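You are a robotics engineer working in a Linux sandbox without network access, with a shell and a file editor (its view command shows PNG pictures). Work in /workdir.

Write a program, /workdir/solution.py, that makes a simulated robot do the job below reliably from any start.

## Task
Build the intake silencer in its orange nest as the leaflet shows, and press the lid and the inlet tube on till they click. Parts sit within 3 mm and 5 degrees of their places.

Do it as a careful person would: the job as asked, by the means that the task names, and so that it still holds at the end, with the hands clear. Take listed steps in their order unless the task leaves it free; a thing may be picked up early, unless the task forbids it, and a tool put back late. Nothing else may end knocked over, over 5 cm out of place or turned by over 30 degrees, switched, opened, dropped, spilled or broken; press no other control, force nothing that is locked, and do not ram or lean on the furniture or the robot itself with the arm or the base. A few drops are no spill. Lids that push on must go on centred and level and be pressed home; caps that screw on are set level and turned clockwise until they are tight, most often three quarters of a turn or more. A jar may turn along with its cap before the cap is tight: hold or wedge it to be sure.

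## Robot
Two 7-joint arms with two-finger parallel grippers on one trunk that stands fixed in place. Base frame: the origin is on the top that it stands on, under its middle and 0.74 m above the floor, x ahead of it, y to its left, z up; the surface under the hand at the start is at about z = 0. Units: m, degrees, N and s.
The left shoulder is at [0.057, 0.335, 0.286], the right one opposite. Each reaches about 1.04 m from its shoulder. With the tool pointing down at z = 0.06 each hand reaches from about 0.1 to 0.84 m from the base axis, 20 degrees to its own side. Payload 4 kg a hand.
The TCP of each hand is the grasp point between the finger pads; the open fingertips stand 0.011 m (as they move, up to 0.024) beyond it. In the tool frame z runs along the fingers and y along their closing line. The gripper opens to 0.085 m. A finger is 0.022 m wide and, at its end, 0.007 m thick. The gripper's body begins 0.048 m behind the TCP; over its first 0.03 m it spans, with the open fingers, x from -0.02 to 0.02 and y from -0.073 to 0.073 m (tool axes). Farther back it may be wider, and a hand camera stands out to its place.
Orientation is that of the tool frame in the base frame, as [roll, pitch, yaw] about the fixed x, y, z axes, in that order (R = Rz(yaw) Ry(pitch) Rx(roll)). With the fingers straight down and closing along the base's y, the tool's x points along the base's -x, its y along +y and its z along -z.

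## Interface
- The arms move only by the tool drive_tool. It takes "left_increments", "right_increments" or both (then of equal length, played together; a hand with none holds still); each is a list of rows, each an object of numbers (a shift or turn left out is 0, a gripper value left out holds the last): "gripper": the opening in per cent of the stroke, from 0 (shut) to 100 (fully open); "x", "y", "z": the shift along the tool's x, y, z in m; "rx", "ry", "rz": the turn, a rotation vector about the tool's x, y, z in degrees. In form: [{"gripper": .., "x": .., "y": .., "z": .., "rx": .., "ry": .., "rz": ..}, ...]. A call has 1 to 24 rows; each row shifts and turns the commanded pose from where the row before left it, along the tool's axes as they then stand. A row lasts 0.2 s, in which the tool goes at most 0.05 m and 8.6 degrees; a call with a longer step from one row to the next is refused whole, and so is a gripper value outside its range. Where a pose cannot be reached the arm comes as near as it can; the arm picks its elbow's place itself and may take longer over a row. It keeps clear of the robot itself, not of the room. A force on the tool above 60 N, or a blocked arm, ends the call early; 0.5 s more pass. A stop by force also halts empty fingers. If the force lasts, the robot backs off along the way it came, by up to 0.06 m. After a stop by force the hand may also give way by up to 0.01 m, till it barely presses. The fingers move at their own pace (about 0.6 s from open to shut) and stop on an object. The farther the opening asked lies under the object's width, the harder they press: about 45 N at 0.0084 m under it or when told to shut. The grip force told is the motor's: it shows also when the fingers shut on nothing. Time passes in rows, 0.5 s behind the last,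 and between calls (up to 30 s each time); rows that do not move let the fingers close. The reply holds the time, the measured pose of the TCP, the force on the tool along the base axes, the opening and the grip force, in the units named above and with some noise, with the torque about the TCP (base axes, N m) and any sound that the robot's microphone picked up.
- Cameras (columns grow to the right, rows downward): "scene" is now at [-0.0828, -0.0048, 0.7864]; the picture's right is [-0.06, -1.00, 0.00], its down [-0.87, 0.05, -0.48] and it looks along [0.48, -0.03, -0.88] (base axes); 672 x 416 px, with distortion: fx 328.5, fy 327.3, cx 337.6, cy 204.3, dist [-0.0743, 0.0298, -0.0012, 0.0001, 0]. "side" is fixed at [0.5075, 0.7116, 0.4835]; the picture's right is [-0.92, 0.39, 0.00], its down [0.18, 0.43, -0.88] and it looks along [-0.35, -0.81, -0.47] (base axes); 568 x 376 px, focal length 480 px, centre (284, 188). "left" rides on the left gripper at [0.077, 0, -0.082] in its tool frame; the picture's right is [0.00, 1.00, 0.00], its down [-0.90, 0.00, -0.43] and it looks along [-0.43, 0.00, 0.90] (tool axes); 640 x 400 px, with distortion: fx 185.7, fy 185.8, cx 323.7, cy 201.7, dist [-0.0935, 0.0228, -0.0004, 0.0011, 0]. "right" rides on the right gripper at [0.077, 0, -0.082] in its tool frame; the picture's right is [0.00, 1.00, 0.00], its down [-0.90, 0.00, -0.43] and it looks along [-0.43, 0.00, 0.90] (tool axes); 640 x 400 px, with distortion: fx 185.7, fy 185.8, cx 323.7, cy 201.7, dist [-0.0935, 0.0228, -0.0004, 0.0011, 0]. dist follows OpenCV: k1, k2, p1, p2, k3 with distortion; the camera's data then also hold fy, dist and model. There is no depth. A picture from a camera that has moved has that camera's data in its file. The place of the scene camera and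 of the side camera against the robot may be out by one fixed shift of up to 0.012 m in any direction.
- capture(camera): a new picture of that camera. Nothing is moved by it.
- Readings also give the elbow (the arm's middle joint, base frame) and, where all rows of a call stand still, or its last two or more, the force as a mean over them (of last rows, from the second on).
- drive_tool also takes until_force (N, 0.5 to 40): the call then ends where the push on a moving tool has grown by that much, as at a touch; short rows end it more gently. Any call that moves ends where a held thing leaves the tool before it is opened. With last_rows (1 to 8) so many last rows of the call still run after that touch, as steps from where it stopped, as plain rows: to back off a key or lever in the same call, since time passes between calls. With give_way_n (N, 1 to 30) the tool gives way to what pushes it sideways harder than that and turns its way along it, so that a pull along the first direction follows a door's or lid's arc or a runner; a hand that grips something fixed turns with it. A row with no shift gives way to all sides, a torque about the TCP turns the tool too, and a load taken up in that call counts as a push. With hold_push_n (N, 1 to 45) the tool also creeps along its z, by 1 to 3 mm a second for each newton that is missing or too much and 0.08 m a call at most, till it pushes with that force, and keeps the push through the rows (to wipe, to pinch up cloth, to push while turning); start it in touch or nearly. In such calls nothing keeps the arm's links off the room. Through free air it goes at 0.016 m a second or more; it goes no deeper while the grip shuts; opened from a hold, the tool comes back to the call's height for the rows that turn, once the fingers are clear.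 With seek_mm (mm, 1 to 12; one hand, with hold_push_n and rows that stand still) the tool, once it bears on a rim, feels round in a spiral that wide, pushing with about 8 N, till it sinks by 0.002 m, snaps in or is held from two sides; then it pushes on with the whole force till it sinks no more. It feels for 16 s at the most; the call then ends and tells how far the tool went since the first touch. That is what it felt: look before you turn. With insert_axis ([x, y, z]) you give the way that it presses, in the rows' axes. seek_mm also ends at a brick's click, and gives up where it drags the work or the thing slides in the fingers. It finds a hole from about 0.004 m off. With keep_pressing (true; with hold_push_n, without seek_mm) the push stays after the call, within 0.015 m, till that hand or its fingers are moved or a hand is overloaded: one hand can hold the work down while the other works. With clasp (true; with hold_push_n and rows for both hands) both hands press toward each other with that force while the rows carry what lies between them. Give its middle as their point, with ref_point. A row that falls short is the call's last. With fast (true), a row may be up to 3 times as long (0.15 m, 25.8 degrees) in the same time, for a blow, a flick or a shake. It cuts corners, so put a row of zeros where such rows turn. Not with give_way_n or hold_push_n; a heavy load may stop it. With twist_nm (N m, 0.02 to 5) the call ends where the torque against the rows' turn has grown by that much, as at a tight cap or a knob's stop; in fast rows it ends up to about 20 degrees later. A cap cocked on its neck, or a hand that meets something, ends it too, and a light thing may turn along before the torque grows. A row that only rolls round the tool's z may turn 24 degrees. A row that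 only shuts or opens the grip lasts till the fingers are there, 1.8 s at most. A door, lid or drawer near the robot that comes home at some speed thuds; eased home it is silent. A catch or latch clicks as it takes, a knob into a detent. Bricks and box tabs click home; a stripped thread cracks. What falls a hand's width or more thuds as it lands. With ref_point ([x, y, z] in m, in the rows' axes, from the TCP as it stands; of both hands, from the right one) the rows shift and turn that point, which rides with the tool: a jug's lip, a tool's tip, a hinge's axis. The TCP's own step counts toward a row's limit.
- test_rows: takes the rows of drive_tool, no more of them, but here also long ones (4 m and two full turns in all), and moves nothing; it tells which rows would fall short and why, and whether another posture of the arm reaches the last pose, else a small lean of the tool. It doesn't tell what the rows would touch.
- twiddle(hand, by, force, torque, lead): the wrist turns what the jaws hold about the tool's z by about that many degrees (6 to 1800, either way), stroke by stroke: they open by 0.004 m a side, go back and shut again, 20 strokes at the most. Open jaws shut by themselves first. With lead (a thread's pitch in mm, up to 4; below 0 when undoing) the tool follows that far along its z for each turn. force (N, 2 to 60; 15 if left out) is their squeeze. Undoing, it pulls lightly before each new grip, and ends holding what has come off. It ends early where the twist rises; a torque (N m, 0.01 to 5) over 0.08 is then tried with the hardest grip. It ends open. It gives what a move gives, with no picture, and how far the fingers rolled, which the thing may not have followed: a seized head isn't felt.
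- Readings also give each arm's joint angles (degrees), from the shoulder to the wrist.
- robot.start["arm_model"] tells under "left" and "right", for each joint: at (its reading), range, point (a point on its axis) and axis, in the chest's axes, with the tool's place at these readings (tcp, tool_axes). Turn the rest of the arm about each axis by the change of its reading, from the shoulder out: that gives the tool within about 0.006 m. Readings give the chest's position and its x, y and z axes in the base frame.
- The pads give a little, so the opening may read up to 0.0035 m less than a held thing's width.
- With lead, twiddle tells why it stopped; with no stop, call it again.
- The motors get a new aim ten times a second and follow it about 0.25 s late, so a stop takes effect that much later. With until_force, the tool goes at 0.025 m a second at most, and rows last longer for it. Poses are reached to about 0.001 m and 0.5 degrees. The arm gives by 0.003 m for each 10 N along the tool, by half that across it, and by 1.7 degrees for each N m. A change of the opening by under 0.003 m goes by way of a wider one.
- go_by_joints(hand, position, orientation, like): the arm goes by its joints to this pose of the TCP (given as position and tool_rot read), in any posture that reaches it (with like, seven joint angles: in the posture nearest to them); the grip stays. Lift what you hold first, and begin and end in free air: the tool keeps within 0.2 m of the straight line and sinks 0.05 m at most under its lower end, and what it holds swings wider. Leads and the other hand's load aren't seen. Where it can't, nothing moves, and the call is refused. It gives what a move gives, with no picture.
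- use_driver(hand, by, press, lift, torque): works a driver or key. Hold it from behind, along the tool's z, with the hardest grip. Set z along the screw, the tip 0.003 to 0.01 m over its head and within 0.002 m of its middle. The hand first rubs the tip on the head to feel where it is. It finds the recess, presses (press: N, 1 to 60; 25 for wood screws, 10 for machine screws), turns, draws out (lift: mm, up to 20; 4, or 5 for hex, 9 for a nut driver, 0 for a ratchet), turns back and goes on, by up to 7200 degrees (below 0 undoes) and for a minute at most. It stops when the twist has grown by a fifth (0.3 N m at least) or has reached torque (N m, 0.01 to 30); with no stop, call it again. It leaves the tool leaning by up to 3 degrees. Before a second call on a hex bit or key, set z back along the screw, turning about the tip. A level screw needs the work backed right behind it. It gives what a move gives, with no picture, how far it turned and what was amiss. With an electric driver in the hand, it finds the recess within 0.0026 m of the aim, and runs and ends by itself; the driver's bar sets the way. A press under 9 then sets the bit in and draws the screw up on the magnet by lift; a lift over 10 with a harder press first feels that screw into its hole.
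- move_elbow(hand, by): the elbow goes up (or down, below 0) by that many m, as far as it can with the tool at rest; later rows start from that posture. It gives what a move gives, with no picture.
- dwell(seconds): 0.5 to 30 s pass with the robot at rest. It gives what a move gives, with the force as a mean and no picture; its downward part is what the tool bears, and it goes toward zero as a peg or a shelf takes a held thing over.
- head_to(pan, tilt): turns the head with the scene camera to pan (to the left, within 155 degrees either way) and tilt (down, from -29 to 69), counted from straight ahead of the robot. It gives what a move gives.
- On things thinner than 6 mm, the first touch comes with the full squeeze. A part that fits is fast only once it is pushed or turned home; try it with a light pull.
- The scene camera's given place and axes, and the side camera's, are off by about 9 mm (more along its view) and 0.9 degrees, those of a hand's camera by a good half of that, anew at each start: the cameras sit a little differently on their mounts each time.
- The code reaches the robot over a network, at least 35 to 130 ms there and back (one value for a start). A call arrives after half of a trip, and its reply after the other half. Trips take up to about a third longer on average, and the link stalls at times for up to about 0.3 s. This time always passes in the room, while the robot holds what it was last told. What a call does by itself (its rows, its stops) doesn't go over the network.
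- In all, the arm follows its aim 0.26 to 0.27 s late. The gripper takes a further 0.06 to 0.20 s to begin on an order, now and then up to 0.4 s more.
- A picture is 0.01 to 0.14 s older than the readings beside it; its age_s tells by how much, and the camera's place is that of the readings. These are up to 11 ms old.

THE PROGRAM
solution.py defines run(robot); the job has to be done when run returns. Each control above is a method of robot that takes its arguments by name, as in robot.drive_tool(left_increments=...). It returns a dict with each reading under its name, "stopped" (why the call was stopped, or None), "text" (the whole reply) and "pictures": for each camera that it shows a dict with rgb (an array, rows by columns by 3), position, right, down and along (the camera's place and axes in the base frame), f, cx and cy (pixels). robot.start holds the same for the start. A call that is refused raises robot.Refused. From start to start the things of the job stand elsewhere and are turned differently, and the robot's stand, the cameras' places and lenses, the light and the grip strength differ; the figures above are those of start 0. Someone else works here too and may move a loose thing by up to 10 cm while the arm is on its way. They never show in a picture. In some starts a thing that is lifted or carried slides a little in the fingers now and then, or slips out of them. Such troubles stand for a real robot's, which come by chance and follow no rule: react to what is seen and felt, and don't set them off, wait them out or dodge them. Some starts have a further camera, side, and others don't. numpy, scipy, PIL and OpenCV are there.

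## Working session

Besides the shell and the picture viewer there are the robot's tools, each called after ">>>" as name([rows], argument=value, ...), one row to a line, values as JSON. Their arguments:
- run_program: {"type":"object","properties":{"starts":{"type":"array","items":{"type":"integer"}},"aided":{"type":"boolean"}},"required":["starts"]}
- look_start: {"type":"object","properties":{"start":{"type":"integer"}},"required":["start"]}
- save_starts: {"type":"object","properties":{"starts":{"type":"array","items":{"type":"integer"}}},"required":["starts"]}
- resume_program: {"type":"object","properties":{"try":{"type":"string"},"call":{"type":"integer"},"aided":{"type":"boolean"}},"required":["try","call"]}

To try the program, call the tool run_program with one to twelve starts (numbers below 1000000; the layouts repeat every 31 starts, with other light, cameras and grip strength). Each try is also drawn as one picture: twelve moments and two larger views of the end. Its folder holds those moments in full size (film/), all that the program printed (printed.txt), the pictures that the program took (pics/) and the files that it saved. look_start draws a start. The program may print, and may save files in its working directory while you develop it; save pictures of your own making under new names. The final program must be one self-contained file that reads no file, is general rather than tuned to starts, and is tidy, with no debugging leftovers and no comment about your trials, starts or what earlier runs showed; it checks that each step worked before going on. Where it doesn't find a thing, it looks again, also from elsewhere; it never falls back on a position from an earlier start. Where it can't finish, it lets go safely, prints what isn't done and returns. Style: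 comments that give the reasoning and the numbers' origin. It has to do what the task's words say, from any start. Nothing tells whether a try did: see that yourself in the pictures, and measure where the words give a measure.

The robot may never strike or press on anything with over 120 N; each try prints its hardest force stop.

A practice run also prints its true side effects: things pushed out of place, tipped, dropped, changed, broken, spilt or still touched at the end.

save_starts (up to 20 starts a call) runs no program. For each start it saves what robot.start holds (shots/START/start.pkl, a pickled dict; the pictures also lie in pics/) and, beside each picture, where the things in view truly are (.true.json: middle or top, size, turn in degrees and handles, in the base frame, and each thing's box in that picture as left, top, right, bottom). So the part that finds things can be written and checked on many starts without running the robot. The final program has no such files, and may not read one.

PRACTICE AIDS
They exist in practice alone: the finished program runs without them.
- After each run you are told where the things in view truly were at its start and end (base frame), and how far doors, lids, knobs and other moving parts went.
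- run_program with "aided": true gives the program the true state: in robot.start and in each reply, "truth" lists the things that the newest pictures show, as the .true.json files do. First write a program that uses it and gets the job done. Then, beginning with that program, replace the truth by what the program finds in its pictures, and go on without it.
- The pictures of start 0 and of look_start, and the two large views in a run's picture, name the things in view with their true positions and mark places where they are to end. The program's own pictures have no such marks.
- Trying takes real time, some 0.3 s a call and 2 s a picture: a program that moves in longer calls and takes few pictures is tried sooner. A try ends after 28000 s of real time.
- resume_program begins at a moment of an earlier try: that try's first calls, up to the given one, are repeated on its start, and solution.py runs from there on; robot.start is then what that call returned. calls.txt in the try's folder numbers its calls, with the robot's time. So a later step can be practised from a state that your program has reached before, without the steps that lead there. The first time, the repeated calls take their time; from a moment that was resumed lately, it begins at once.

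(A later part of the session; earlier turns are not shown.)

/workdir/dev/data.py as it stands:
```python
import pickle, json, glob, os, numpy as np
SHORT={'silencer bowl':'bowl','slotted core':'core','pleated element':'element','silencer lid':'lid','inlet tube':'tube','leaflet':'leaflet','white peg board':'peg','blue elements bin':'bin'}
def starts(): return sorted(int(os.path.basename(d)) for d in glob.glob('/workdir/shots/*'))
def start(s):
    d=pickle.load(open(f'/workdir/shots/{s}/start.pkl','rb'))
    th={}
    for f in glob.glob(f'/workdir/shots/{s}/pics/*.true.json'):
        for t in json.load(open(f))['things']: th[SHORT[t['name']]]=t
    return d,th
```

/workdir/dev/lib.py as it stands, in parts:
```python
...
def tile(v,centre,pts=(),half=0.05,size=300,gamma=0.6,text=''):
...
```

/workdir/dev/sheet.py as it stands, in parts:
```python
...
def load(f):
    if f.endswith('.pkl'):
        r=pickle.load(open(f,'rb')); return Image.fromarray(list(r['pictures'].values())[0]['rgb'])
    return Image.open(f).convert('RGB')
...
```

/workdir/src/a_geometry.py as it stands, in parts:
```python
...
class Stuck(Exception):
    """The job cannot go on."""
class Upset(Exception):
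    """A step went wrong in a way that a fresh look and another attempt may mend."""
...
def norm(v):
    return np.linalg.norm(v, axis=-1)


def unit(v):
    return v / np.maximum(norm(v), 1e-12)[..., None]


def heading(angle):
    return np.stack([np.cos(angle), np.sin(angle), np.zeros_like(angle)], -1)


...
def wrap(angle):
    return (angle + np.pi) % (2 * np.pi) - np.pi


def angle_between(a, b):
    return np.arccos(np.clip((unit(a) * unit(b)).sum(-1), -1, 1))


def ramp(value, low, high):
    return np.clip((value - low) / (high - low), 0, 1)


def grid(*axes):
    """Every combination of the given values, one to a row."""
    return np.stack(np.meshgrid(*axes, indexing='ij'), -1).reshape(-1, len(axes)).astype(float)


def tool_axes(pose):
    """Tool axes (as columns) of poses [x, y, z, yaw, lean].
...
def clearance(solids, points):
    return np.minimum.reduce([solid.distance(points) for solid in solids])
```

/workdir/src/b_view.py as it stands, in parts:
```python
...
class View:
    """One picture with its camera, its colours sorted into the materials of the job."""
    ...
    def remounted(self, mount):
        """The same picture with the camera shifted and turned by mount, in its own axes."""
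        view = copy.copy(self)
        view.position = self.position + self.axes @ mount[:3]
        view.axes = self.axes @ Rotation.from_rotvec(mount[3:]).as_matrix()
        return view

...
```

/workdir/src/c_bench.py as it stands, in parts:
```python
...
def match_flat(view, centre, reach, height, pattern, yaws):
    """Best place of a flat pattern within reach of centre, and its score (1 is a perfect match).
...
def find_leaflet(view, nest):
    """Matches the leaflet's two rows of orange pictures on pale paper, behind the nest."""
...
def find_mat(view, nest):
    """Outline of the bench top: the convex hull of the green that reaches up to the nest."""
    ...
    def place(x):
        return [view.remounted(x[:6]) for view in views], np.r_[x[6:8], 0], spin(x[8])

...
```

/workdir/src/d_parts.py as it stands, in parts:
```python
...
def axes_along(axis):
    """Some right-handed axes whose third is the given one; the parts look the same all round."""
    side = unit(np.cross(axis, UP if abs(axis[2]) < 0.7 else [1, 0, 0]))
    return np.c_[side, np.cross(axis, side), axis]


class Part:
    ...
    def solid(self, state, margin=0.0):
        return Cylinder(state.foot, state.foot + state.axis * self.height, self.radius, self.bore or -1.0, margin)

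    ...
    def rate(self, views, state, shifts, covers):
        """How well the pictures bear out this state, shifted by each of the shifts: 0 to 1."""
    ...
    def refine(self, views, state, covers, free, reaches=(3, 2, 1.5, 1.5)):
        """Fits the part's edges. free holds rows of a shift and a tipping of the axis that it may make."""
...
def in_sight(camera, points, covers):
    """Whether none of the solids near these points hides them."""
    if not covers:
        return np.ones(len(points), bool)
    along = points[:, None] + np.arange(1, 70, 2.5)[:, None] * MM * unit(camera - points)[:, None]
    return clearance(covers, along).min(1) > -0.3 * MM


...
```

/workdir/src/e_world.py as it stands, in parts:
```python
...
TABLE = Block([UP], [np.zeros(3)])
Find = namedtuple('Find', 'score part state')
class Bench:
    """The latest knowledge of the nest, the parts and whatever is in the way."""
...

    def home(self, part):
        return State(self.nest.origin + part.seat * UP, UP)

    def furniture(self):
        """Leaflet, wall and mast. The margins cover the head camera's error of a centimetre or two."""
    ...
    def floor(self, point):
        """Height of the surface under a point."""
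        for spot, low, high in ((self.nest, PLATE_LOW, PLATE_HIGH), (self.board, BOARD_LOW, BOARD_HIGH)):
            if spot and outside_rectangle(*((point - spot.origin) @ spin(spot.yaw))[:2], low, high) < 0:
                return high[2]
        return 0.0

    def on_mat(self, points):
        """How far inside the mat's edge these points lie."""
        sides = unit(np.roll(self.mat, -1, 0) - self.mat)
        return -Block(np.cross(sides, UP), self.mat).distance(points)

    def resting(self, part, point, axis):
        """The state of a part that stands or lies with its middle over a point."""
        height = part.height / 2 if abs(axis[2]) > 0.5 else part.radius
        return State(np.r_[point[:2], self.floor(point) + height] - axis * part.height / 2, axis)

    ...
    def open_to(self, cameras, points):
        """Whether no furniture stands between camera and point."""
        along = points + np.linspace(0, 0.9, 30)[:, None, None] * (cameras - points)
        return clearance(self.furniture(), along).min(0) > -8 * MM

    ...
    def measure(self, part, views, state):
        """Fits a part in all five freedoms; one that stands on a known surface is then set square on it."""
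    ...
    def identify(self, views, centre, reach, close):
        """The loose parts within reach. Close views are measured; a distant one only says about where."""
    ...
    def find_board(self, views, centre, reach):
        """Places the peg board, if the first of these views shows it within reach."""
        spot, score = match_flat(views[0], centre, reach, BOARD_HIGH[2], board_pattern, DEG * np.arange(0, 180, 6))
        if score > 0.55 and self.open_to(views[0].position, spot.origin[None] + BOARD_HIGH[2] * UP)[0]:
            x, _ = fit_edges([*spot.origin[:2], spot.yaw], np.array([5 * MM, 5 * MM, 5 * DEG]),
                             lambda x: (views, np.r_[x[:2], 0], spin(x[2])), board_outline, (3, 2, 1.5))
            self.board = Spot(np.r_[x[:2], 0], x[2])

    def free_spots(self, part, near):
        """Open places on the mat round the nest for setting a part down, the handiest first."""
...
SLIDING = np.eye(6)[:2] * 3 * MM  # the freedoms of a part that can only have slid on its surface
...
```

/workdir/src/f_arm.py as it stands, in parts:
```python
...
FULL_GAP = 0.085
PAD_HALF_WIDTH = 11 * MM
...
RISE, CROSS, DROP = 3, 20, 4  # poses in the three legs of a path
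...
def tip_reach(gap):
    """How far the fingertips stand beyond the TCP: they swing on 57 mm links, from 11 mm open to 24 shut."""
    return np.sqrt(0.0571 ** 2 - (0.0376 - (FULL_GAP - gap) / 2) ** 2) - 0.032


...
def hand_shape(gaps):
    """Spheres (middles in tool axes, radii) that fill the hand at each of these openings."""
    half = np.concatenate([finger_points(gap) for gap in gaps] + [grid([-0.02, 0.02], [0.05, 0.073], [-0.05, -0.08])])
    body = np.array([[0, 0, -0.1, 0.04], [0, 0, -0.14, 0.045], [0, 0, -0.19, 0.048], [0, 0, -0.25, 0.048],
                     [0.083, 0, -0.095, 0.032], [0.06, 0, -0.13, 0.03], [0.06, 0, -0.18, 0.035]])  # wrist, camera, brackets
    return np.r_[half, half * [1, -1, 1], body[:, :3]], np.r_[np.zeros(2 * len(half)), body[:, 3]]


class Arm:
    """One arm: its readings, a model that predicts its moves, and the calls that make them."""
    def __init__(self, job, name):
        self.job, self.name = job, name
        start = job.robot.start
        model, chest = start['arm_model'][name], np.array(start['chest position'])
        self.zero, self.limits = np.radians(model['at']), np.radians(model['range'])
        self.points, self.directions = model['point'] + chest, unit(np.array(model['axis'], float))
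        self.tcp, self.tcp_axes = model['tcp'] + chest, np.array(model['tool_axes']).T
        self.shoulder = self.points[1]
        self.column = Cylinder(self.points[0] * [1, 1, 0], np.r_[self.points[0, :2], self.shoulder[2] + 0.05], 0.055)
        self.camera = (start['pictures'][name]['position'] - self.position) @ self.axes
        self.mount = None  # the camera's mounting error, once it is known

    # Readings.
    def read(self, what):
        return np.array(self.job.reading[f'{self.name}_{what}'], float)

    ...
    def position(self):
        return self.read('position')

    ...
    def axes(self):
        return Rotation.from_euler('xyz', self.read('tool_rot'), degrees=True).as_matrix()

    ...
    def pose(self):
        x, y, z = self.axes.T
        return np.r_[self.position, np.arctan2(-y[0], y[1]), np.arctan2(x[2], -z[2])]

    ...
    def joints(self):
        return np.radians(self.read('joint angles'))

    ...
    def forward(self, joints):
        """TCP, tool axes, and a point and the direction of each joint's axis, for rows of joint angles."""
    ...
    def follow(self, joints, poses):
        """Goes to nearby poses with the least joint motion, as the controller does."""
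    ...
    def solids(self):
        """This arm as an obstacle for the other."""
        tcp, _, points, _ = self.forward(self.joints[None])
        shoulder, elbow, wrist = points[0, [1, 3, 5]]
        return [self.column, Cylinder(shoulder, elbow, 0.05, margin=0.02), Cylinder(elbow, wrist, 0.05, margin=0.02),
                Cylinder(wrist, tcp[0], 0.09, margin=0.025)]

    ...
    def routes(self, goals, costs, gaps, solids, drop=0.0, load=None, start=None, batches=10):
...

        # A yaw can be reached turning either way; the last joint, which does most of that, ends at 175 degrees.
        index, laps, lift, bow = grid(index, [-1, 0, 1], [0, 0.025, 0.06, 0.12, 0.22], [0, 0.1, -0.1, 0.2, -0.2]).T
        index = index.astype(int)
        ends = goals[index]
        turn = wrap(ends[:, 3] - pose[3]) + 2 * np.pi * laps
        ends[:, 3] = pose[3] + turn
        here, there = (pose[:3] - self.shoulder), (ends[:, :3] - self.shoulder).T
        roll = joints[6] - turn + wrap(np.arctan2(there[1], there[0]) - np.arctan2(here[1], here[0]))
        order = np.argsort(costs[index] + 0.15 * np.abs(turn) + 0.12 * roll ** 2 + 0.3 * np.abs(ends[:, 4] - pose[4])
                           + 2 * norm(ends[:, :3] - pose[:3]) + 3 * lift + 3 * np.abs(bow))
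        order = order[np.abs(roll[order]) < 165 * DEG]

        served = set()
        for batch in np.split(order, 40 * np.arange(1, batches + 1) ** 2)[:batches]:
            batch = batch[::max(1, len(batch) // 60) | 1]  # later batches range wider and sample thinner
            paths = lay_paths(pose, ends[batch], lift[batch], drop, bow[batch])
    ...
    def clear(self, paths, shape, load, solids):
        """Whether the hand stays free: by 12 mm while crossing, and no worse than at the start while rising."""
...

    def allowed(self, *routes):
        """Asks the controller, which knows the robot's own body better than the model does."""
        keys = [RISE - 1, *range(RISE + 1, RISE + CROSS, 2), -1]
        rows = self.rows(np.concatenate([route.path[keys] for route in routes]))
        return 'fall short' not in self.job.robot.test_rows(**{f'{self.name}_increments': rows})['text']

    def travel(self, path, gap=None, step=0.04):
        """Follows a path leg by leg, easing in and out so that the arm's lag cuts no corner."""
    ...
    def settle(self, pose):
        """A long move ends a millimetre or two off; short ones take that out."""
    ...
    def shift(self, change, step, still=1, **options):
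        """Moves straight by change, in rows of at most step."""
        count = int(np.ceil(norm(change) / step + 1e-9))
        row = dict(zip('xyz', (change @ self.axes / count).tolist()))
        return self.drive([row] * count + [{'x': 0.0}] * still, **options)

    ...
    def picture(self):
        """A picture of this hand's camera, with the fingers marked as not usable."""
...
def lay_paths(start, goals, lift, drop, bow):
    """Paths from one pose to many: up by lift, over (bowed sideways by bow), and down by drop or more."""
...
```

View /tmp/a.png

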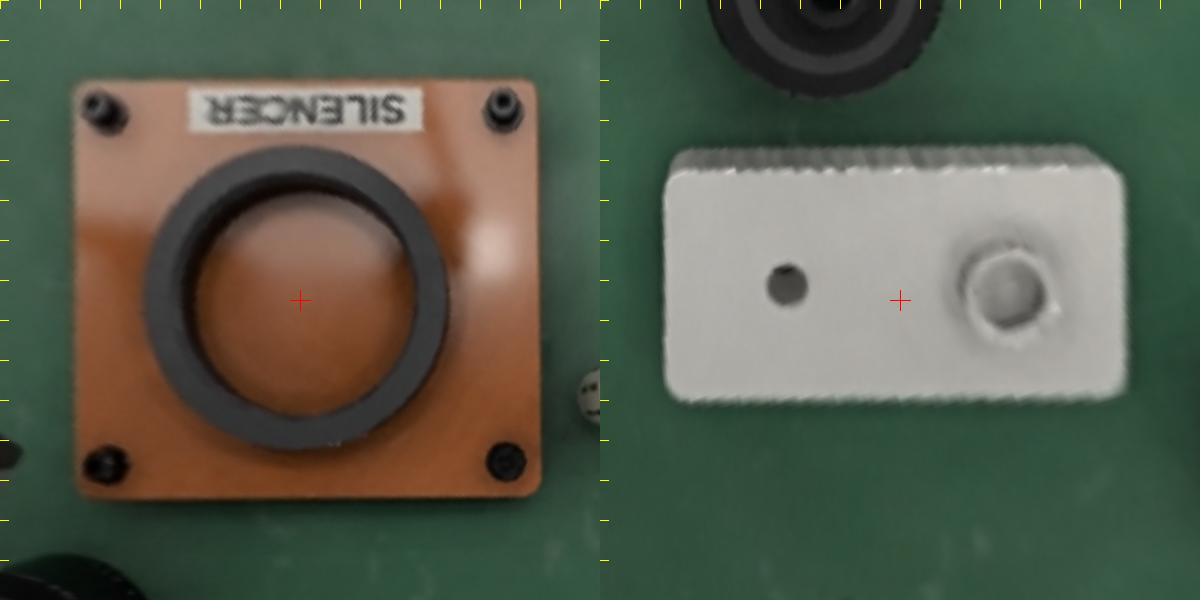

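```bash
cd /workdir/src; python3 - <<'E'
s=open('f_arm.py').read()
s=s.replace("""        self.mount = None  # the camera's mounting error, once it is known
""","""        self.mount = self.nest = None  # the camera's mounting error and the nest as this arm sees it
        self.rest = self.joints  # where it waits while the other arm works
""")
s=s.replace('''        """This arm as an obstacle for the other."""
        tcp, _, points, _ = self.forward(self.joints[None])''','''        """This arm, at rest, as an obstacle for the other."""
        tcp, _, points, _ = self.forward(self.rest[None])''')
open('f_arm.py','w').write(s)
E
cat > g_job.py <<'E'
# ------------------------------------------------------------------------------------- gripping

YAWS = DEG * np.arange(0, 360, 15)
RELEASE = 8 * MM  # the fingers open by this much to let go
SURE = 0.5  # the least score at which a measured part is believed

Plan = namedtuple('Plan', 'route width spare direct cost')


def poses_holding(point, local, yaw, lean):
    """Tool poses with these yaws and leans that bring a point given in tool axes to a point of the bench."""
    poses = np.c_[np.zeros((len(yaw), 3)), yaw, lean]
    poses[:, :3] = point - (tool_axes(poses) @ np.asarray(local)[..., None])[..., 0]
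    return poses


def grasps(part, state, floor, by_ends):
    """Tool poses that grip a part across its axis, or a lying one by its ends, and what each costs."""
    course = np.arctan2(state.axis[1], state.axis[0])
    if by_ends:
        width, over = part.height, 6 * MM
        yaw, lean, rank = grid(course + DEG * np.array([90, -90]), DEG * np.array([0, 20, -20, 40]), [0]).T
        heights = np.full(len(yaw), part.height / 2)
    else:
        width, over = part.width, part.over
        yaws = YAWS if abs(state.axis[2]) > 0.995 else [course, course + np.pi]
        leans = DEG * np.array([0, 10, -10, 20, -20, 30, -30, 45, -45, 55, 65])
        yaw, lean, rank = grid(yaws, leans, np.arange(len(part.grips))).T
        heights = part.grips[rank.astype(int)]
    poses = poses_holding(state.foot + heights[:, None] * state.axis, [0, 0, tip_reach(width) - over], yaw, lean)
    corner = poses[:, 2] - tip_reach(width) * np.cos(lean) - PAD_HALF_WIDTH * np.abs(np.sin(lean))
    poses[:, 2] += np.maximum(floor + 2 * MM - corner, 0)  # the pads' lowest corner stays 2 mm off the surface
    return poses, 3 * np.abs(lean) + 0.4 * rank, width


def in_hand(part, state, position, axes, by_ends=False):
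    """A part's state in tool axes once the pads have centred and squared it."""
    middle, axis = (part.middle(state) - position) @ axes * [1, 0, 1], state.axis @ axes
    axis = unit(axis * ([0, 1, 0] if by_ends else [1, 0, 1]))
    return State(middle - axis * part.height / 2, axis)


def upright_lean(grip):
    """The lean of the tool at which the held part stands upright."""
    return np.arctan2(grip.axis[0], -grip.axis[2]) if abs(grip.axis[1]) < 0.5 else np.pi


def load_shape(part, grip):
    """Points round a held part; a thin one is widened so that nothing slips between two poses of a path."""
    height, share_out, angle = grid([0, part.height], [0.5, 1], YAWS[::2]).T
    points = (share_out * max(part.radius, 0.014))[:, None] * heading(angle) + height[:, None] * UP
    return grip.foot + points @ axes_along(grip.axis).T, np.zeros(len(points))


# -------------------------------------------------------------------------------------- the job

class Job:
    def __init__(self, robot):
        self.robot, self.reading = robot, robot.start
        self.arms = [Arm(self, name) for name in HANDS]
        self.arm = self.bench = None  # the arm at work, and what is known of the bench
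        self.head_offset = np.zeros(3)
        self.held = None  # the part in the fingers, its state in tool axes and the width gripped
        self.last_seen = {}
        self.clicked = False

    def call(self, tool, **arguments):
        self.reading = getattr(self.robot, tool)(**arguments)
        self.clicked |= any('snap' in line or 'click' in line for line in self.reading['text'].splitlines()
                            if line.startswith('heard'))
        return self.reading['stopped']

    def other(self, arm):
        return self.arms[arm is self.arms[0]]

    def build(self):
        self.find_bench()
        for self.arm in self.arms:
            self.park()
        self.survey()
        first = min(self.arms, key=lambda arm: norm(arm.shoulder - self.last_seen.get(BOWL, self.bench.nest.origin)))
        for arm in (self.other(first), first):  # both now, while the ring is still empty
            self.use(arm)
            self.calibrate()
        for part in PARTS:
            self.fit(part)
        self.park()

    # Moving about.

    def go(self, goals, costs, gap, **options):
        """Takes the cheapest route that model and controller both accept; says which goal it led to."""
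        arm = self.arm
        routes = arm.routes(goals, costs, [arm.gap, gap], self.bench.things(), **options)
        route = next(filter(arm.allowed, itertools.islice(routes, 12)), None)
        if route is None:
            raise Upset(f'no way for the {arm.name} arm')
        arm.travel(route.path, gap)
        return goals[route.goal]

    def park(self):
        """High over the leaflet and out to the arm's own side, where it hides little from the head."""
        arm = self.arm
        goals = grid([0.3, 0.36, 0.42], np.sign(arm.shoulder[1]) * np.array([0.2, 0.26, 0.32, 0.38]), [0.34],
                     DEG * np.array([150, 180, 210]), [0])
        self.go(goals, 15 * (0.38 - np.abs(goals[:, 1])) + 3 * np.abs(goals[:, 0] - 0.36), FULL_GAP)
        arm.rest = arm.joints

    def use(self, arm):
        if arm is not self.arm and norm(self.arm.joints - self.arm.rest) > 2 * DEG:
            self.park()
        self.arm = arm
        self.bench.nest = arm.nest or self.bench.nest

    def look(self, point, earlier=(), distance=0.15, turned=False):
        """A hand picture of a point, from another direction than the earlier ones, or with the hand turned."""
        arm = self.arm
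        yaw, lean, ahead, aside, extra = grid(YAWS, DEG * np.array([-15, 0, 15, 30, 45]), DEG * np.array([-5, 20]),
                                              DEG * np.array([-20, 0, 20]), [0, 0.04, 0.1]).T
        ray = unit(np.c_[-np.tan(ahead), np.tan(aside), np.ones(len(yaw))])
        goals = poses_holding(point, arm.camera + (distance + extra)[:, None] * ray, yaw, lean)
        cameras = goals[:, :3] + tool_axes(goals) @ arm.camera
        slant = angle_between(cameras - point, UP)
        good = (slant < 45 * DEG) & (goals[:, 2] > 0.09) & self.bench.open_to(cameras, point)  # 0.09: over any part
        costs = 20 * extra + np.abs(lean) + 2 * np.abs(slant - 25 * DEG)
        stack = [part.solid(self.bench.home(part)) for part in self.bench.seated]
        if stack and clearance(stack, point) > 0 and norm((point - self.bench.nest.origin)[:2]) > RING_BORE:
            costs += 3 * ~in_sight(cameras, np.tile(point, (len(cameras), 1)), stack)
        for view in earlier:
            good &= angle_between(cameras - point, view.position - point) > 25 * DEG
        if turned:
            apart = np.min([np.abs(wrap(yaw - np.arctan2(-view.axes[0, 0], view.axes[1, 0]))) for view in earlier], 0)
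            costs += 3 * ramp(apart, 80 * DEG, 0)
        self.go(goals[good], costs[good], FULL_GAP)
        return arm.picture()

    # Finding things.

    def head_views(self):
        """The head's picture as it stands, and then, as long as more are asked for, with the head turned."""
        for pan, tilt in ((None, None), (30, 62), (-30, 62), (0, 45), (0, 60)):
            if pan is not None:
                self.call('head_to', pan=pan, tilt=tilt)
            view = View(self.robot.capture(camera='scene')['pictures']['scene'])
            view.position = view.position + self.head_offset
            yield view

    def find_bench(self):
        for view in itertools.chain([View(self.robot.start['pictures']['scene'])], self.head_views()):
            nest, _ = match_flat(view, (0.42, 0), 0.45, PLATE_TOP, nest_pattern, YAWS)
            nest, score = match_flat(view, nest.origin, 0.02, PLATE_TOP, nest_pattern, nest.yaw + DEG * np.arange(-12, 13, 3))
            if score > 0.4:
                leaflet, score = find_leaflet(view, nest)
                if score > 0.35:
                    self.bench = Bench(nest, leaflet, find_mat(view, nest))
                    return
        raise Stuck('the nest and the leaflet were not found')

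    def survey(self, view=None):
        """Notes roughly where the head sees the loose parts and the peg board."""
        bench, view = self.bench, view or next(self.head_views())
        if not bench.board:
            bench.find_board([view], bench.nest.origin, 0.45)
        finds = bench.identify([view], bench.nest.origin, 0.55, close=False)
        self.note(finds, 0.15)
        return finds

    def note(self, finds, least=SURE):
        for part, find in finds.items():
            if find.score > least:
                self.bench.states[part], self.last_seen[part] = find.state, part.middle(find.state)

    def calibrate(self):
        """Four views of the nest, far and near, with the hand turned a quarter round each time."""
        arm, bench, views = self.arm, self.bench, []
        for distance in (0.24, 0.15, 0.22, 0.14, 0.2, 0.16):
            views.append(self.look(bench.nest.origin + PLATE_TOP * UP, views[-2:], distance, turned=bool(views)))
            if len(views) >= 4:
                mount, nest, fit = calibrate(views, bench.nest)
                if fit > 0.75:
                    break
        if fit < 0.6:
            raise Stuck(f'the {arm.name} camera could not be calibrated')
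        if self.other(arm).mount is None:  # whatever the head saw is off by about as much as the nest was
            self.head_offset = nest.origin - bench.nest.origin
            bench.move(self.head_offset)
            self.last_seen = {part: point + self.head_offset for part, point in self.last_seen.items()}
        arm.mount, arm.nest, bench.nest = mount, nest, nest
        self.study([view.remounted(mount) for view in views[::-1]], nest.origin)

    def study(self, views, point):
        """Measures whatever these views show round a point."""
        self.bench.find_board(views, point, 0.13)
        finds = self.bench.identify(views, point, 0.13, close=True)
        self.note(finds)
        return {part: find for part, find in finds.items() if find.score > SURE}

    def inspect(self, part, point):
        """Looks at a point from two sides; gives the part's state if it is thereabouts."""
        for _ in range(2):
            views = [self.look(point)]
            views.append(self.look(point, views))
            find = self.study(views, point).get(part)
            if find is None:
                return None
            if norm(part.middle(find.state) - point) < 0.05:
                break
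            point = part.middle(find.state)  # too near the picture's edge for a good measure
        return find.state

    def leads(self, part):
        """Places to look for a part, the likeliest first."""
        if part in self.last_seen:
            yield self.last_seen[part]
        self.park()
        for view in self.head_views():
            find = self.survey(view).get(part)
            if find:
                yield part.middle(find.state)
        bench = self.bench
        yield from (spot.origin + 0.025 * UP for spot in (bench.nest, bench.board) if spot)
        for point in bench.nest.origin + np.r_[0.16 * heading(YAWS[::4]), 0.32 * heading(YAWS[::2])] + 0.02 * UP:
            if bench.on_mat(point) > 0 and clearance(bench.furniture(), point) > 0.02:
                yield point

    def locate(self, part):
        """Finds a part and measures it with the camera of the arm that is to take it."""
        tried = []
        for point in self.leads(part):
            if any(norm(point - old) < 0.02 for old in tried):
                continue
            tried.append(point)
            guess = self.bench.states.get(part) or self.bench.resting(part, point, UP)
            for arm in self.ranked_arms(part, guess):
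                self.use(arm)
                try:
                    state = self.inspect(part, point)
                except Upset as upset:
                    self.recover(upset)
                    continue
                if state:
                    return state
                break
            self.bench.states.pop(part, None)
        raise Stuck(f'the {part.name} was not found')

    # Planning.

    def puts(self, part, grip, direct):
        """Tool poses that put a held part into the nest, or else down on the mat, upright if that can be."""
        lean, bench = upright_lean(grip), self.bench
        if direct:
            poses = poses_holding(bench.home(part).foot, grip.foot, YAWS, np.full(len(YAWS), lean))
            return poses[:len(YAWS) * (abs(lean) < 50 * DEG)], np.zeros(len(YAWS))[:len(YAWS) * (abs(lean) < 50 * DEG)]
        height = part.height / 2
        if abs(lean) > 50 * DEG:  # the hand cannot lean that far over the table: the part goes on its side
            lean, height = (lean - np.sign(lean) * 90 * DEG) * (abs(grip.axis[1]) < 0.5), part.radius
        spots = bench.free_spots(part, self.last_seen[part])[:24:3]
        rank, yaw = grid(np.arange(len(spots)), YAWS).T
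        middle = grip.foot + grip.axis * part.height / 2
        return poses_holding(spots[rank.astype(int)] + height * UP, middle, yaw, np.full(len(yaw), lean)), 0.15 * rank

    def carries(self, arm, part, grip, width, direct, start=None):
        """Routes for a held part. It comes down on the nest from 10 mm over whatever stands in it."""
        bench = self.bench
        top = max([RING_TOP] + [other.seat + other.height for other in bench.seated])
        drop = top + 0.01 - part.seat if direct else 0.02
        return arm.routes(*self.puts(part, grip, direct), [width, width + RELEASE], bench.things(skip=part),
                          drop=drop, load=load_shape(part, grip), start=start, batches=4)

    def plan(self, arm, part, state, may_seat=True):
        """A grasp from which the part can be put in; failing that, one that brings it to a better place."""
        bench = self.bench
        things = bench.things(skip=part)
        ways = [(True, False)] * may_seat + [(False, False)] + [(False, True)] * (abs(state.axis[2]) < 0.2)
        for (direct, by_ends), spare in itertools.product(ways, (0.02, 0.007)):
            poses, costs, width = grasps(part, state, bench.floor(part.middle(state)), by_ends)
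            grips = [in_hand(part, state, pose[:3], tool_axes(pose), by_ends) for pose in poses]
            verdicts = {}
            for i, grip in enumerate(grips):
                key = tuple(np.round(np.r_[grip.foot, 0.03 * grip.axis], 4))
                if key not in verdicts:
                    puts = self.puts(part, grip, direct)[0][:len(YAWS)]
                    room = arm.room(puts, hand_shape([width, width + RELEASE]), [TABLE] + things)
                    lean = abs(upright_lean(grip))
                    verdicts[key] = np.inf if not (room > 0.5 * MM).any() else 3 * min(lean, 2.0) + 3 * (lean > 50 * DEG)
                costs[i] += verdicts[key]
            good = np.isfinite(costs)
            drop = max(0.035, (part.height if abs(state.axis[2]) > 0.2 else 2 * part.radius) + 0.005)
            picks = arm.routes(poses[good], costs[good], [width, width + spare], things + [part.solid(state, -3 * MM)], drop=drop)
            for pick in itertools.islice(picks, 10):
                grip = grips[np.flatnonzero(good)[pick.goal]]
                for carry in itertools.islice(self.carries(arm, part, grip, width, direct, pick), 2):
                    if arm is not self.arm or arm.allowed(pick) and arm.allowed_after(pick, carry):
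                        return Plan(pick, width, spare, direct, costs[good][pick.goal] + 4 * (not direct))
        return None

    def ranked_arms(self, part, state):
        """The arm at work stays at work unless the other has a clearly better grasp."""
        costs = {}
        for arm in (self.arm, self.other(self.arm)):
            plan = self.plan(arm, part, state)
            costs[arm] = (plan.cost if plan else 99) + 0.7 * (arm is not self.arm)
            if costs[arm] < 0.7:
                return [arm, self.other(arm)]
        return sorted(costs, key=costs.get)

    # Handling.

    def fit(self, part):
        """Goes on with a part until a picture shows it seated."""
        for _ in range(10):
            try:
                if part is BOWL and self.clear_ring():
                    continue
                if self.transfer(part, self.locate(part)) and self.confirm(part):
                    print(f'the {part.name} is seated')
                    return
            except Upset as upset:
                self.recover(upset)
        raise Stuck(f'the {part.name} would not go in')

    def clear_ring(self):
        """Sets aside a part that stands where the bowl is to go; says whether there was one."""
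        for part, state in self.bench.states.items():
            gap = norm((part.middle(state) - self.bench.nest.origin)[:2]) - BOWL.radius
            if part is not BOWL and gap < (part.radius if abs(state.axis[2]) > 0.9 else part.height / 2) + MM:
                self.transfer(part, self.locate(part), may_seat=False)
                return True
        return False

    def transfer(self, part, state, may_seat=True):
        """Takes a part to the nest or to a better place; says whether it is now in the nest."""
        home = self.bench.home(part)
        if may_seat and norm((state.foot - home.foot)[:2]) < 3 * MM and angle_between(state.axis, UP) < 8 * DEG:
            if state.foot[2] - home.foot[2] < (12 if part.snaps else 2) * MM:
                return True
        plan = self.plan(self.arm, part, state, may_seat)
        if plan is None:
            self.use(self.other(self.arm))
            raise Upset(f'no grasp for the {part.name}')
        self.pick(part, state, plan)
        if plan.direct:
            self.insert()
        else:
            self.set_down()
        return plan.direct

    def pick(self, part, state, plan):
        arm, path = self.arm, plan.route.path.copy()
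        grasp = path[-1].copy()
        hover = max(0.03, (part.solid(state).foot[2] + part.height * max(state.axis[2], 0) + 0.012) - (grasp[2] - tip_reach(plan.width)))
        path[RISE + CROSS:, 2] = np.maximum(path[RISE + CROSS:, 2], min(grasp[2] + hover, path[RISE + CROSS - 1, 2]))
        arm.travel(path, plan.width + plan.spare)

        # Someone may have moved the part while the hand was on its way.
        views, covers = [arm.picture()], self.bench.covers(part, part.middle(state))
        seen, fit = part.refine(views, state, covers, SLIDING)
        if np.sqrt(fit * part.rate(views, seen, np.zeros((1, 3)), covers)[0]) < 0.8 * SURE:
            raise Upset(f'the {part.name} is no longer where it was')
        grasp[:3] += seen.foot - state.foot
        arm.settle(np.r_[grasp[:2], arm.position[2], grasp[3:]])
        if arm.shift(grasp[:3] - arm.position, 5 * MM, until_force=6):
            raise Upset(f'a finger met something beside the {part.name}')
        arm.settle(grasp)
        arm.open_to(0)
        if abs(arm.gap - plan.width) > 4 * MM:
            raise Upset(f'the fingers did not close on the {part.name}')
        self.held = part, in_hand(part, seen, arm.position, arm.axes, plan.width != part.width), plan.width
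        self.bench.states.pop(part)
        self.check_grip()

    def check_grip(self):
        """Measures the held part again: it may have slid or swung between the pads."""
        arm, (part, grip, width) = self.arm, self.held
        if abs(arm.gap - width) > 4 * MM:
            raise Upset(f'the {part.name} has left the fingers')
        x, y, z = arm.axes.T
        free = np.array([np.r_[2 * MM * x, 0, 0, 0], np.r_[3 * MM * z, 0, 0, 0], np.r_[0, 0, 0, 3 * DEG * y]])
        state = State(arm.position + arm.axes @ grip.foot, arm.axes @ grip.axis)
        seen, fit = part.refine([arm.picture()], state, [], free)
        return in_hand(part, seen, arm.position, arm.axes, width != part.width), fit

    def carry(self, direct):
        """Brings the held part over its place; gives the tool pose that would put it there."""
        arm, (part, grip, width) = self.arm, self.held
        route = next(filter(arm.allowed, itertools.islice(self.carries(arm, part, grip, width, direct), 12)), None)
        if route is None:
            raise Upset(f'no way to carry the {part.name}')
        path = route.path.copy()
        path[RISE + CROSS:] = path[RISE + CROSS - 1]
        arm.travel(path, step=0.03)
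        return route.path[-1]

    def held_foot(self):
        return self.arm.position + self.arm.axes @ self.held[1].foot

    def insert(self):
        arm, part = self.arm, self.held[0]
        goal = self.carry(direct=True)
        self.check_grip()
        above = goal + np.r_[(part.entry - part.seat + 3 * MM) * UP, 0, 0]
        arm.settle(np.r_[above[:2], arm.position[2], above[3:]])
        if not arm.shift(above[:3] - arm.position, 5 * MM, until_force=4):
            arm.settle(above)
            arm.shift((part.seat - 4 * MM - self.held_foot()[2]) * UP, 2 * MM, until_force=4)
        self.clicked = False
        if part.snaps:
            self.press(self.held_foot()[2] - part.seat, 18)
        self.check_grip()
        if self.held_foot()[2] - part.seat > 1.5 * MM:
            raise Upset(f'the {part.name} stopped short of its seat')
        self.release()

    def press(self, depth, force):
        """Pushes down slowly, since the arm's lag adds 4 N to the force at 5 mm/s."""
        self.arm.shift(-(depth + 8 * MM) * UP, MM, until_force=force)

    def set_down(self):
        arm = self.arm
        goal = self.carry(direct=False)
        self.check_grip()
        arm.settle(np.r_[goal[:2], arm.position[2], goal[3:]])
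        arm.shift((goal[2] - 4 * MM - arm.position[2]) * UP, 2.5 * MM, until_force=3)
        self.release()

    def release(self):
        """Takes the load off (the arm gives 0.3 mm a newton), opens a little and rises clear."""
        arm, (part, grip, width) = self.arm, self.held
        state = State(self.held_foot(), arm.axes @ grip.axis)
        push = arm.read('force')[2]
        if push > 3:
            arm.shift(0.25 * MM * (push - 2) * UP, 3 * MM)
        arm.open_to(width + RELEASE)
        self.held = None
        self.note({part: Find(1.0, part, state)})
        arm.shift((part.height + 0.01) * UP, 0.012)

    def confirm(self, part):
        """Whether two pictures show the part within 2 mm and 4 degrees of home."""
        bench, home = self.bench, self.bench.home(part)
        point = home.foot + part.height * UP
        views = [self.look(point, distance=0.14)]
        views.append(self.look(point, views, distance=0.14))
        find = bench.measure(part, views, home)
        if find.score > 0.8 * SURE and norm(find.state.foot - home.foot) < 2.5 * MM and angle_between(find.state.axis, UP) < 4 * DEG:
            bench.states[part] = home
            bench.seated.append(part)
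            return True
        return False

    def recover(self, upset):
        print('trouble:', upset)
        arm = self.arm
        if self.held:
            part, _, width = self.held
            if abs(arm.gap - width) < 4 * MM:
                try:
                    return self.set_down()
                except Upset as again:
                    print('trouble:', again)
            self.last_seen[part], self.held = np.r_[arm.position[:2], 0.015], None
        if arm.position[2] < 0.15:
            arm.shift(0.05 * UP, 0.015, until_force=20)


def run(robot):
    job = Job(robot)
    try:
        job.build()
    except (Stuck, Upset, robot.Refused) as reason:
        print('not finished:', reason)
E
python3 - <<'E'
s=open('f_arm.py').read()
s=s.replace('''    def allowed(self, *routes):
        """Asks the controller, which knows the robot's own body better than the model does."""
        keys = [RISE - 1, *range(RISE + 1, RISE + CROSS, 2), -1]
''','''    def allowed(self, *routes):
        """Asks the controller, which knows the robot's own body better than the model does."""
        keys = [RISE - 1, *range(RISE + 1, RISE + CROSS, 2), -1]  # twelve rows a route
''')
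open('f_arm.py','w').write(s)
s=open('g_job.py').read()
s=s.replace("arm.allowed(pick) and arm.allowed_after(pick, carry)","arm.allowed(pick, carry)")
open('g_job.py','w').write(s)
s=open('e_world.py').read()
s=s.replace('''    def home(self, part):''','''    def move(self, offset):
        """Shifts everything but the nest."""
        self.leaflet, self.mat = self.leaflet._replace(origin=self.leaflet.origin + offset), self.mat + offset
        self.board = self.board and self.board._replace(origin=self.board.origin + offset)
        self.states = {part: state._replace(foot=state.foot + offset) for part, state in self.states.items()}

    def home(self, part):''')
open('e_world.py','w').write(s)
E
cat > /workdir/dev/mock.py <<'E'
"""Kinematic stand-in for the robot: checks the planner on all layouts with true states."""
from lib import *
B=pickle.load(open('/workdir/dev/bench.pkl','rb'))
class Mock:
    Refused=RuntimeError
    def __init__(s,d): s.start=d; s.r=dict(d); s.n=0; s.rows=0
    def test_rows(s,**k): return {'text':'every row is in reach'}
    def drive_tool(s,**k):
        s.n+=1
        for arm in s.job.arms:
            rows=k.get(arm.name+'_increments')
            if not rows: continue
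            p,R,q=arm.position,arm.axes,arm.joints[None]; s.r=dict(s.r); assert len(rows)<=24
            for r in rows:
                d=np.array([r.get(c,0) for c in 'xyz']); w=np.array([r.get(c,0) for c in ('rx','ry','rz')]); assert norm(d)<=.05 and norm(w)<=8.6,(d,w)
                p=p+R@d; R=R@Rotation.from_rotvec(w,degrees=True).as_matrix(); x,y,z=R.T; s.rows+=1
                q,pts,e=arm.follow(q,np.r_[p,np.arctan2(-y[0],y[1]),np.arctan2(x[2],-z[2])][None])
                if 'gripper' in r: s.r[arm.name+'_finger_gap']=r['gripper']*.00085
            s.r[arm.name+'_position']=p; s.r[arm.name+'_tool_rot']=Rotation.from_matrix(R).as_euler('xyz',degrees=True); s.r[arm.name+'_joint angles']=np.degrees(q[0]); s.elbow=pts[0,3]
        s.r['stopped']=None; s.r['text']=''; return s.r
def true_state(part,t):
    if t['tilt']<20: ax=UP
    else: ax=heading(np.radians(t['yaw']))
    return State(np.array(t['centre'])-ax*part.height/2,ax)
def setup(s):
    d,th=start(s); m=Mock(d); job=m.job=Job(m); b=B[s]
    job.bench=Bench(Spot(*b['nest']),Spot(*b['leaflet']),b['mat'])
    if 'peg' in th: job.bench.board=Spot(np.array(th['peg']['centre'])*[1,1,0],np.radians(th['peg']['yaw']))
    for part in PARTS:
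        if part.name in th: job.note({part:Find(1,part,true_state(part,th[part.name]))})
    return job,m
class FV:
    def __init__(s,arm): s.position=arm.position+arm.axes@arm.camera; s.axes=arm.axes@np.array([[0,1,0],[-.9,0,-.43],[-.43,0,.9]]).T
Arm.picture=lambda a: FV(a)
def play(job,part,may=True):
    msg=''
    for k in range(4):
        st=job.bench.states[part]; job.use(job.ranked_arms(part,st)[0]); arm=job.arm
        v=[job.look(part.middle(st))]; job.look(part.middle(st),v)
        p=job.plan(arm,part,st,may)
        if p is None: return msg+f'{part.name}:NOPLAN'
        arm.travel(p.route.path,p.width); g=in_hand(part,st,arm.position,arm.axes,p.width!=part.width); job.held=part,g,p.width; job.bench.states.pop(part)
        msg+=f'{part.name}:{arm.name[0]}{round(arm.pose[4]/DEG)}'+('' if p.direct else 'R')+('n' if p.spare<.01 else '')+('E' if p.width!=part.width else '')+' '
        goal=job.carry(p.direct); arm.shift(goal[:3]-arm.position,.02); job.release()
        if p.direct:
            job.bench.states[part]=job.bench.home(part); pt=job.bench.home(part).foot+part.height*UP
            v=[job.look(pt,distance=.14)]; job.look(pt,v,distance=.14); job.bench.seated.append(part)
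        if p.direct or not may: return msg
    return msg+'LOOP'
if __name__=='__main__':
  for s in (map(int,sys.argv[1:]) if sys.argv[1:] else range(31)):
    t=time.time(); job,m=setup(s); msg=''
    try:
        for job.arm in job.arms: job.park()
        msg+=str([np.round(a.position[:2],2).tolist() for a in job.arms])
        for arm in job.arms:
            job.use(arm); vs=[]; ys=[]
            for dist in (.24,.15,.22,.14): vs.append(job.look(job.bench.nest.origin+PLATE_TOP*UP,vs[-2:],dist,bool(vs))); ys.append(round(arm.pose[3]/DEG))
            if s%8==0: msg+=f' {ys} '
        if s in (24,25): msg+=play(job,CORE,False)
        for part in PARTS:
            if part in job.bench.states: msg+=play(job,part)
        job.park()
    except Upset as e: msg+=' UPSET '+str(e)
    print(s,msg,m.n,m.rows,round(time.time()-t),flush=True)
E
cd /workdir/dev; (OMP_NUM_THREADS=1 timeout 560 python3 mock.py $(seq 0 15) > /tmp/o1 2>&1 & OMP_NUM_THREADS=1 timeout 560 python3 mock.py $(seq 16 30) > /tmp/o2 2>&1; wait); cat /tmp/o1 /tmp/o2
```

```text
0  UPSET no way for the right arm 2 25 4
1  UPSET no way for the right arm 2 25 4
2  UPSET no way for the right arm 2 25 4
3  UPSET no way for the right arm 2 25 4
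4  UPSET no way for the right arm 2 25 4
5  UPSET no way for the right arm 2 25 4
6  UPSET no way for the right arm 1 24 4
7  UPSET no way for the right arm 2 25 4
8  UPSET no way for the right arm 2 25 4
9  UPSET no way for the right arm 1 24 4
10  UPSET no way for the right arm 2 25 4
11  UPSET no way for the right arm 2 25 4
12  UPSET no way for the right arm 1 24 4
13  UPSET no way for the right arm 2 25 4
14  UPSET no way for the right arm 2 25 4
15  UPSET no way for the right arm 2 25 4
16  UPSET no way for the right arm 2 25 4
17  UPSET no way for the right arm 2 25 4
18  UPSET no way for the right arm 2 25 4
19  UPSET no way for the right arm 1 24 4
20  UPSET no way for the right arm 2 25 4
21  UPSET no way for the right arm 2 25 4
22  UPSET no way for the right arm 2 25 4
23  UPSET no way for the right arm 2 25 4
24  UPSET no way for the right arm 2 25 4
25  UPSET no way for the right arm 2 25 4
26  UPSET no way for the right arm 2 25 4
27  UPSET no way for the right arm 2 25 4
28  UPSET no way for the right arm 2 25 4
29  UPSET no way for the right arm 1 24 4
30  UPSET no way for the right arm 1 24 4
```

```bash
cd /workdir/dev; cat > /tmp/d.py <<'E'
import sys; sys.path.insert(0,'/workdir/dev')
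from mock import *
job,m=setup(0); a=job.arms[1]
print(a.pose, a.joints/DEG, a.forward(a.joints[None])[0], a.shoulder, a.directions[[0,6]])
job.arm=job.arms[0]; job.park(); print(job.arm.pose, job.arm.joints/DEG)
g=np.array([[.36,-.32,.34,np.pi,0]])
p=lay_paths(a.pose,g,np.array([0.]),0,np.array([0.]))
large=job.bench.furniture()+job.other(a).solids()+[a.column]
print(a.room(p,hand_shape([.085]),large).round(3))
q=a.joints[None]
for pose in p[0][::3]:
    q,pts,e=a.follow(q,pose[None]); print((q/DEG).round(0),e.round(4),pts[0,3].round(3))
E
python3 /tmp/d.py
```

```text
[ 4.3030000e-01 -1.6180000e-01  3.1770000e-01  1.2246468e-16
  0.0000000e+00] [ -7.5  18.7 -43.8  87.6  13.   79.  142.7] [[ 0.42987815 -0.16156881  0.31754976]] [ 0.0592 -0.3352  0.2858] [[ 0.0000000e+00  0.0000000e+00  1.0000000e+00]
 [-3.9999996e-04 -1.9999998e-04  9.9999990e-01]]
[3.60000000e-01 3.80000000e-01 3.40000000e-01 2.61799388e+00
 6.16297582e-33] [-41.41537472   0.19786028 -31.50593543 100.29763648   0.10903366
  79.53741676  39.88631998]
[[0.161 0.161 0.161 0.165 0.162 0.16  0.159 0.159 0.159 0.161 0.163 0.166
  0.171 0.175 0.179 0.183 0.189 0.196 0.203 0.207 0.203 0.202 0.204 0.204
  0.204 0.204 0.204]]
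[[ -7.  19. -44.  88.  13.  79. 143.]] [0.] [ 0.189 -0.354  0.686]
[[-10.  18. -46.  88.  13.  79. 152.]] [0.0001] [ 0.183 -0.36   0.687]
[[-19.  17. -52.  91.  13.  79. 181.]] [0.0013] [ 0.166 -0.374  0.691]
[[-28.  15. -59.  93.  13.  79. 211.]] [0.0014] [ 0.148 -0.386  0.694]
[[-39.  14. -66.  95.  13.  79. 241.]] [0.0015] [ 0.128 -0.396  0.696]
[[-51.  13. -75.  97.  13.  80. 271.]] [0.0014] [ 0.109 -0.404  0.697]
[[-63.  14. -85.  99.  14.  80. 300.]] [0.0012] [ 0.091 -0.418  0.696]
[[-72.  19. -96. 100.  19.  83. 324.]] [0.0047] [ 0.08  -0.457  0.687]
[[ -74.   22. -100.  100.   22.   84.  331.]] [0.0008] [ 0.089 -0.479  0.679]
```

```bash
cd /workdir/src; python3 - <<'E'
s=open('f_arm.py').read()
s=s.replace("""        roll = joints[6] - turn + wrap(""","""        sense = np.sign(self.directions[6] @ self.tcp_axes[:, 2])  # the two arms count that joint opposite ways
        roll = sense * joints[6] - turn + wrap(""")
open('f_arm.py','w').write(s)
E
cd /workdir/dev; (OMP_NUM_THREADS=1 timeout 560 python3 mock.py $(seq 0 15) > /tmp/o1 2>&1 & OMP_NUM_THREADS=1 timeout 560 python3 mock.py $(seq 16 30) > /tmp/o2 2>&1; wait); cat /tmp/o1 /tmp/o2
```

```text
Traceback (most recent call last):
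  File "/workdir/dev/mock.py", line 62, in <module>
    if part in job.bench.states: msg+=play(job,part)
                                      ~~~~^^^^^^^^^^
  File "/workdir/dev/mock.py", line 38, in play
    st=job.bench.states[part]; job.use(job.ranked_arms(part,st)[0]); arm=job.arm
                                       ~~~~~~~~~~~~~~~^^^^^^^^^
  File "/workdir/src/g_job.py", line 302, in ranked_arms
    plan = self.plan(arm, part, state)
  File "/workdir/src/g_job.py", line 275, in plan
    ways = [(True, False)] * may_seat + [(False, False)] + [(False, True)] * (abs(state.axis[2]) < 0.2)
                                                           ~~~~~~~~~~~~~~~~^~~~~~~~~~~~~~~~~~~~~~~~~~~~
TypeError: can't multiply sequence by non-int of type 'numpy.bool'
Traceback (most recent call last):
  File "/workdir/dev/mock.py", line 62, in <module>
    if part in job.bench.states: msg+=play(job,part)
                                      ~~~~^^^^^^^^^^
  File "/workdir/dev/mock.py", line 38, in play
    st=job.bench.states[part]; job.use(job.ranked_arms(part,st)[0]); arm=job.arm
                                       ~~~~~~~~~~~~~~~^^^^^^^^^
  File "/workdir/src/g_job.py", line 302, in ranked_arms
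    plan = self.plan(arm, part, state)
  File "/workdir/src/g_job.py", line 275, in plan
    ways = [(True, False)] * may_seat + [(False, False)] + [(False, True)] * (abs(state.axis[2]) < 0.2)
                                                           ~~~~~~~~~~~~~~~~^~~~~~~~~~~~~~~~~~~~~~~~~~~~
TypeError: can't multiply sequence by non-int of type 'numpy.bool'
```

```bash
cd /workdir/src; sed -i 's/\[(False, True)\] \* (abs(state.axis\[2\]) < 0.2)/[(False, True)] * int(abs(state.axis[2]) < 0.2)/' g_job.py
cd /workdir/dev; (OMP_NUM_THREADS=1 timeout 560 python3 mock.py $(seq 0 15) > /tmp/o1 2>&1 & OMP_NUM_THREADS=1 timeout 560 python3 mock.py $(seq 16 30) > /tmp/o2 2>&1; wait); cat /tmp/o1 /tmp/o2
```

```text
0 [[0.36, 0.38], [0.36, -0.38]] [150, 60, -30, 150]  [-150, -60, 30, -150] bowl:r0 core:r0 element:r0 lid:l0 tube:l0  62 574 43
1 [[0.36, 0.38], [0.36, -0.38]]bowl:r0 core:r0 element:r0 lid:l0 tube:l0  62 578 41
2 [[0.36, 0.38], [0.36, -0.26]]bowl:l20 core:l0 element:l0 lid:l10 tube:l0  61 557 43
3 [[0.36, 0.38], [0.36, -0.38]]bowl:r0 core:r0 element:r-10 lid:r0 tube:r0  61 581 57
4 [[0.36, 0.38], [0.36, -0.38]]bowl:l0 core:l0 element:l0 lid:l0 tube:l0  61 602 53
5 [[0.36, 0.38], [0.36, -0.38]]bowl:r10 core:r0 element:l0 lid:l0 tube:l0  61 586 52
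6 [[0.36, 0.38], [0.36, -0.38]]bowl:r0 core:r0 element:r20 lid:r0 tube:r-10  61 591 47
7 [[0.36, 0.38], [0.36, -0.26]]bowl:r0 core:r10 element:r30 lid:r10 tube:r0  58 555 44
8 [[0.36, 0.38], [0.36, -0.38]] [150, 60, -30, 150]  [-150, -60, 30, -150] bowl:r-10 core:r0 element:r0 lid:r0 tube:r0  61 603 49
9 [[0.36, 0.38], [0.36, -0.38]]bowl:r0 core:r0 element:r0 lid:l0 tube:l0  61 592 51
10 [[0.36, 0.38], [0.36, -0.38]]bowl:r0 core:l0 element:l0 lid:l10 tube:l0  62 587 52
16 [[0.36, 0.38], [0.36, -0.38]] [165, 75, -15, 165]  [-150, -60, 30, -150] bowl:r0 core:r0 element:r0 lid:r0 tube:r0  61 568 41
17 [[0.36, 0.38], [0.36, -0.38]]bowl:r0 core:r0 element:l0 lid:l0 tube:l0  63 636 42
18 [[0.36, 0.38], [0.36, -0.38]]bowl:r0 core:r0 element:r0 lid:r0 tube:r0  61 549 40
19 [[0.36, 0.38], [0.36, -0.38]]bowl:l0 core:l0 element:r0 lid:r0 tube:r0  62 614 50
20 [[0.36, 0.38], [0.36, -0.38]]bowl:r0 core:r0 element:r0 lid:r0 tube:l0  62 586 52
21 [[0.36, 0.38], [0.36, -0.38]]bowl:r0 core:r0 element:r0 lid:r0 tube:r-10  60 570 52
22 [[0.36, 0.38], [0.36, -0.38]]bowl:r0 core:r0 element:l0 lid:l0 tube:l10  63 626 51
23 [[0.36, 0.38], [0.36, -0.38]]bowl:l0 core:l45n element:l0 lid:r0 tube:r0  63 655 49
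24 [[0.36, 0.38], [0.36, -0.38]] [150, 60, -30, 135]  [-150, -60, 30, -135] core:r0R bowl:l-10 core:l0 element:l0 lid:l0 tube:l-10  70 684 56
25 [[0.36, 0.32], [0.36, -0.38]]core:r0R bowl:r0 core:r0 element:l0 lid:l0 tube:l0  69 615 58
26 [[0.36, 0.38], [0.36, -0.38]]bowl:r10 core:r0 element:r0 lid:r0 tube:r0  61 560 48
```

```bash
cd /workdir/dev; df -h /workdir | tail -1; du -sh ../runs/005_start0/pics; ls ../runs/005_start0/pics | head -12; head -5 ../runs/005_start0/calls.txt | cut -c1-200; OMP_NUM_THREADS=1 python3 -m cProfile -s tottime mock.py 0 | head -22
```

```text
/dev/vda        252G  1.8G   80G   3% /
12M	../runs/005_start0/pics
000_left.json
000_left.png
000_right.json
000_right.png
000_scene.json
000_scene.png
000_side.json
000_side.png
009_right.json
009_right.png
014_right.json
014_right.png
1 1.8 s drive_tool
2 2.8 s drive_tool
3 3.9 s dwell
4 4.9 s dwell
5 6.0 s dwell
0 [[0.36, 0.38], [0.36, -0.38]] [150, 60, -30, 150]  [-150, -60, 30, -150] bowl:r0 core:r0 element:r0 lid:l0 tube:l0  62 574 48
         3934534 function calls (3918287 primitive calls) in 49.719 seconds

   Ordered by: internal time

   ncalls  tottime  percall  cumtime  percall filename:lineno(function)
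    16912   18.595    0.001   25.073    0.001 a_geometry.py:105(distance)
    55832   15.022    0.000   15.022    0.000 {method 'reduce' of 'numpy.ufunc' objects}
     7308    3.582    0.000    9.807    0.001 a_geometry.py:87(distance)
     4448    2.060    0.000    2.587    0.001 f_arm.py:75(forward)
    20676    0.938    0.000    2.608    0.000 numeric.py:1556(cross)
      504    0.743    0.001   35.869    0.071 f_arm.py:104(room)
   124421    0.584    0.000    0.868    0.000 numeric.py:1420(normalize_axis_tuple)
    33487    0.555    0.000    0.629    0.000 shape_base.py:380(stack)
     2194    0.543    0.000    5.917    0.003 f_arm.py:86(follow)
    16715    0.453    0.000    0.590    0.000 _index_tricks_impl.py:344(__getitem__)
    62208    0.431    0.000    1.492    0.000 numeric.py:1482(moveaxis)
    11808    0.419    0.000    2.405    0.000 a_geometry.py:68(tool_axes)
     4388    0.291    0.000    0.467    0.000 _linalg.py:382(solve)
      120    0.236    0.002   41.589    0.347 f_arm.py:110(routes)
    88/85    0.176    0.002    0.186    0.002 {built-in method _imp.create_dynamic}
       60    0.171    0.003    6.354    0.106 f_arm.py:162(play)
```

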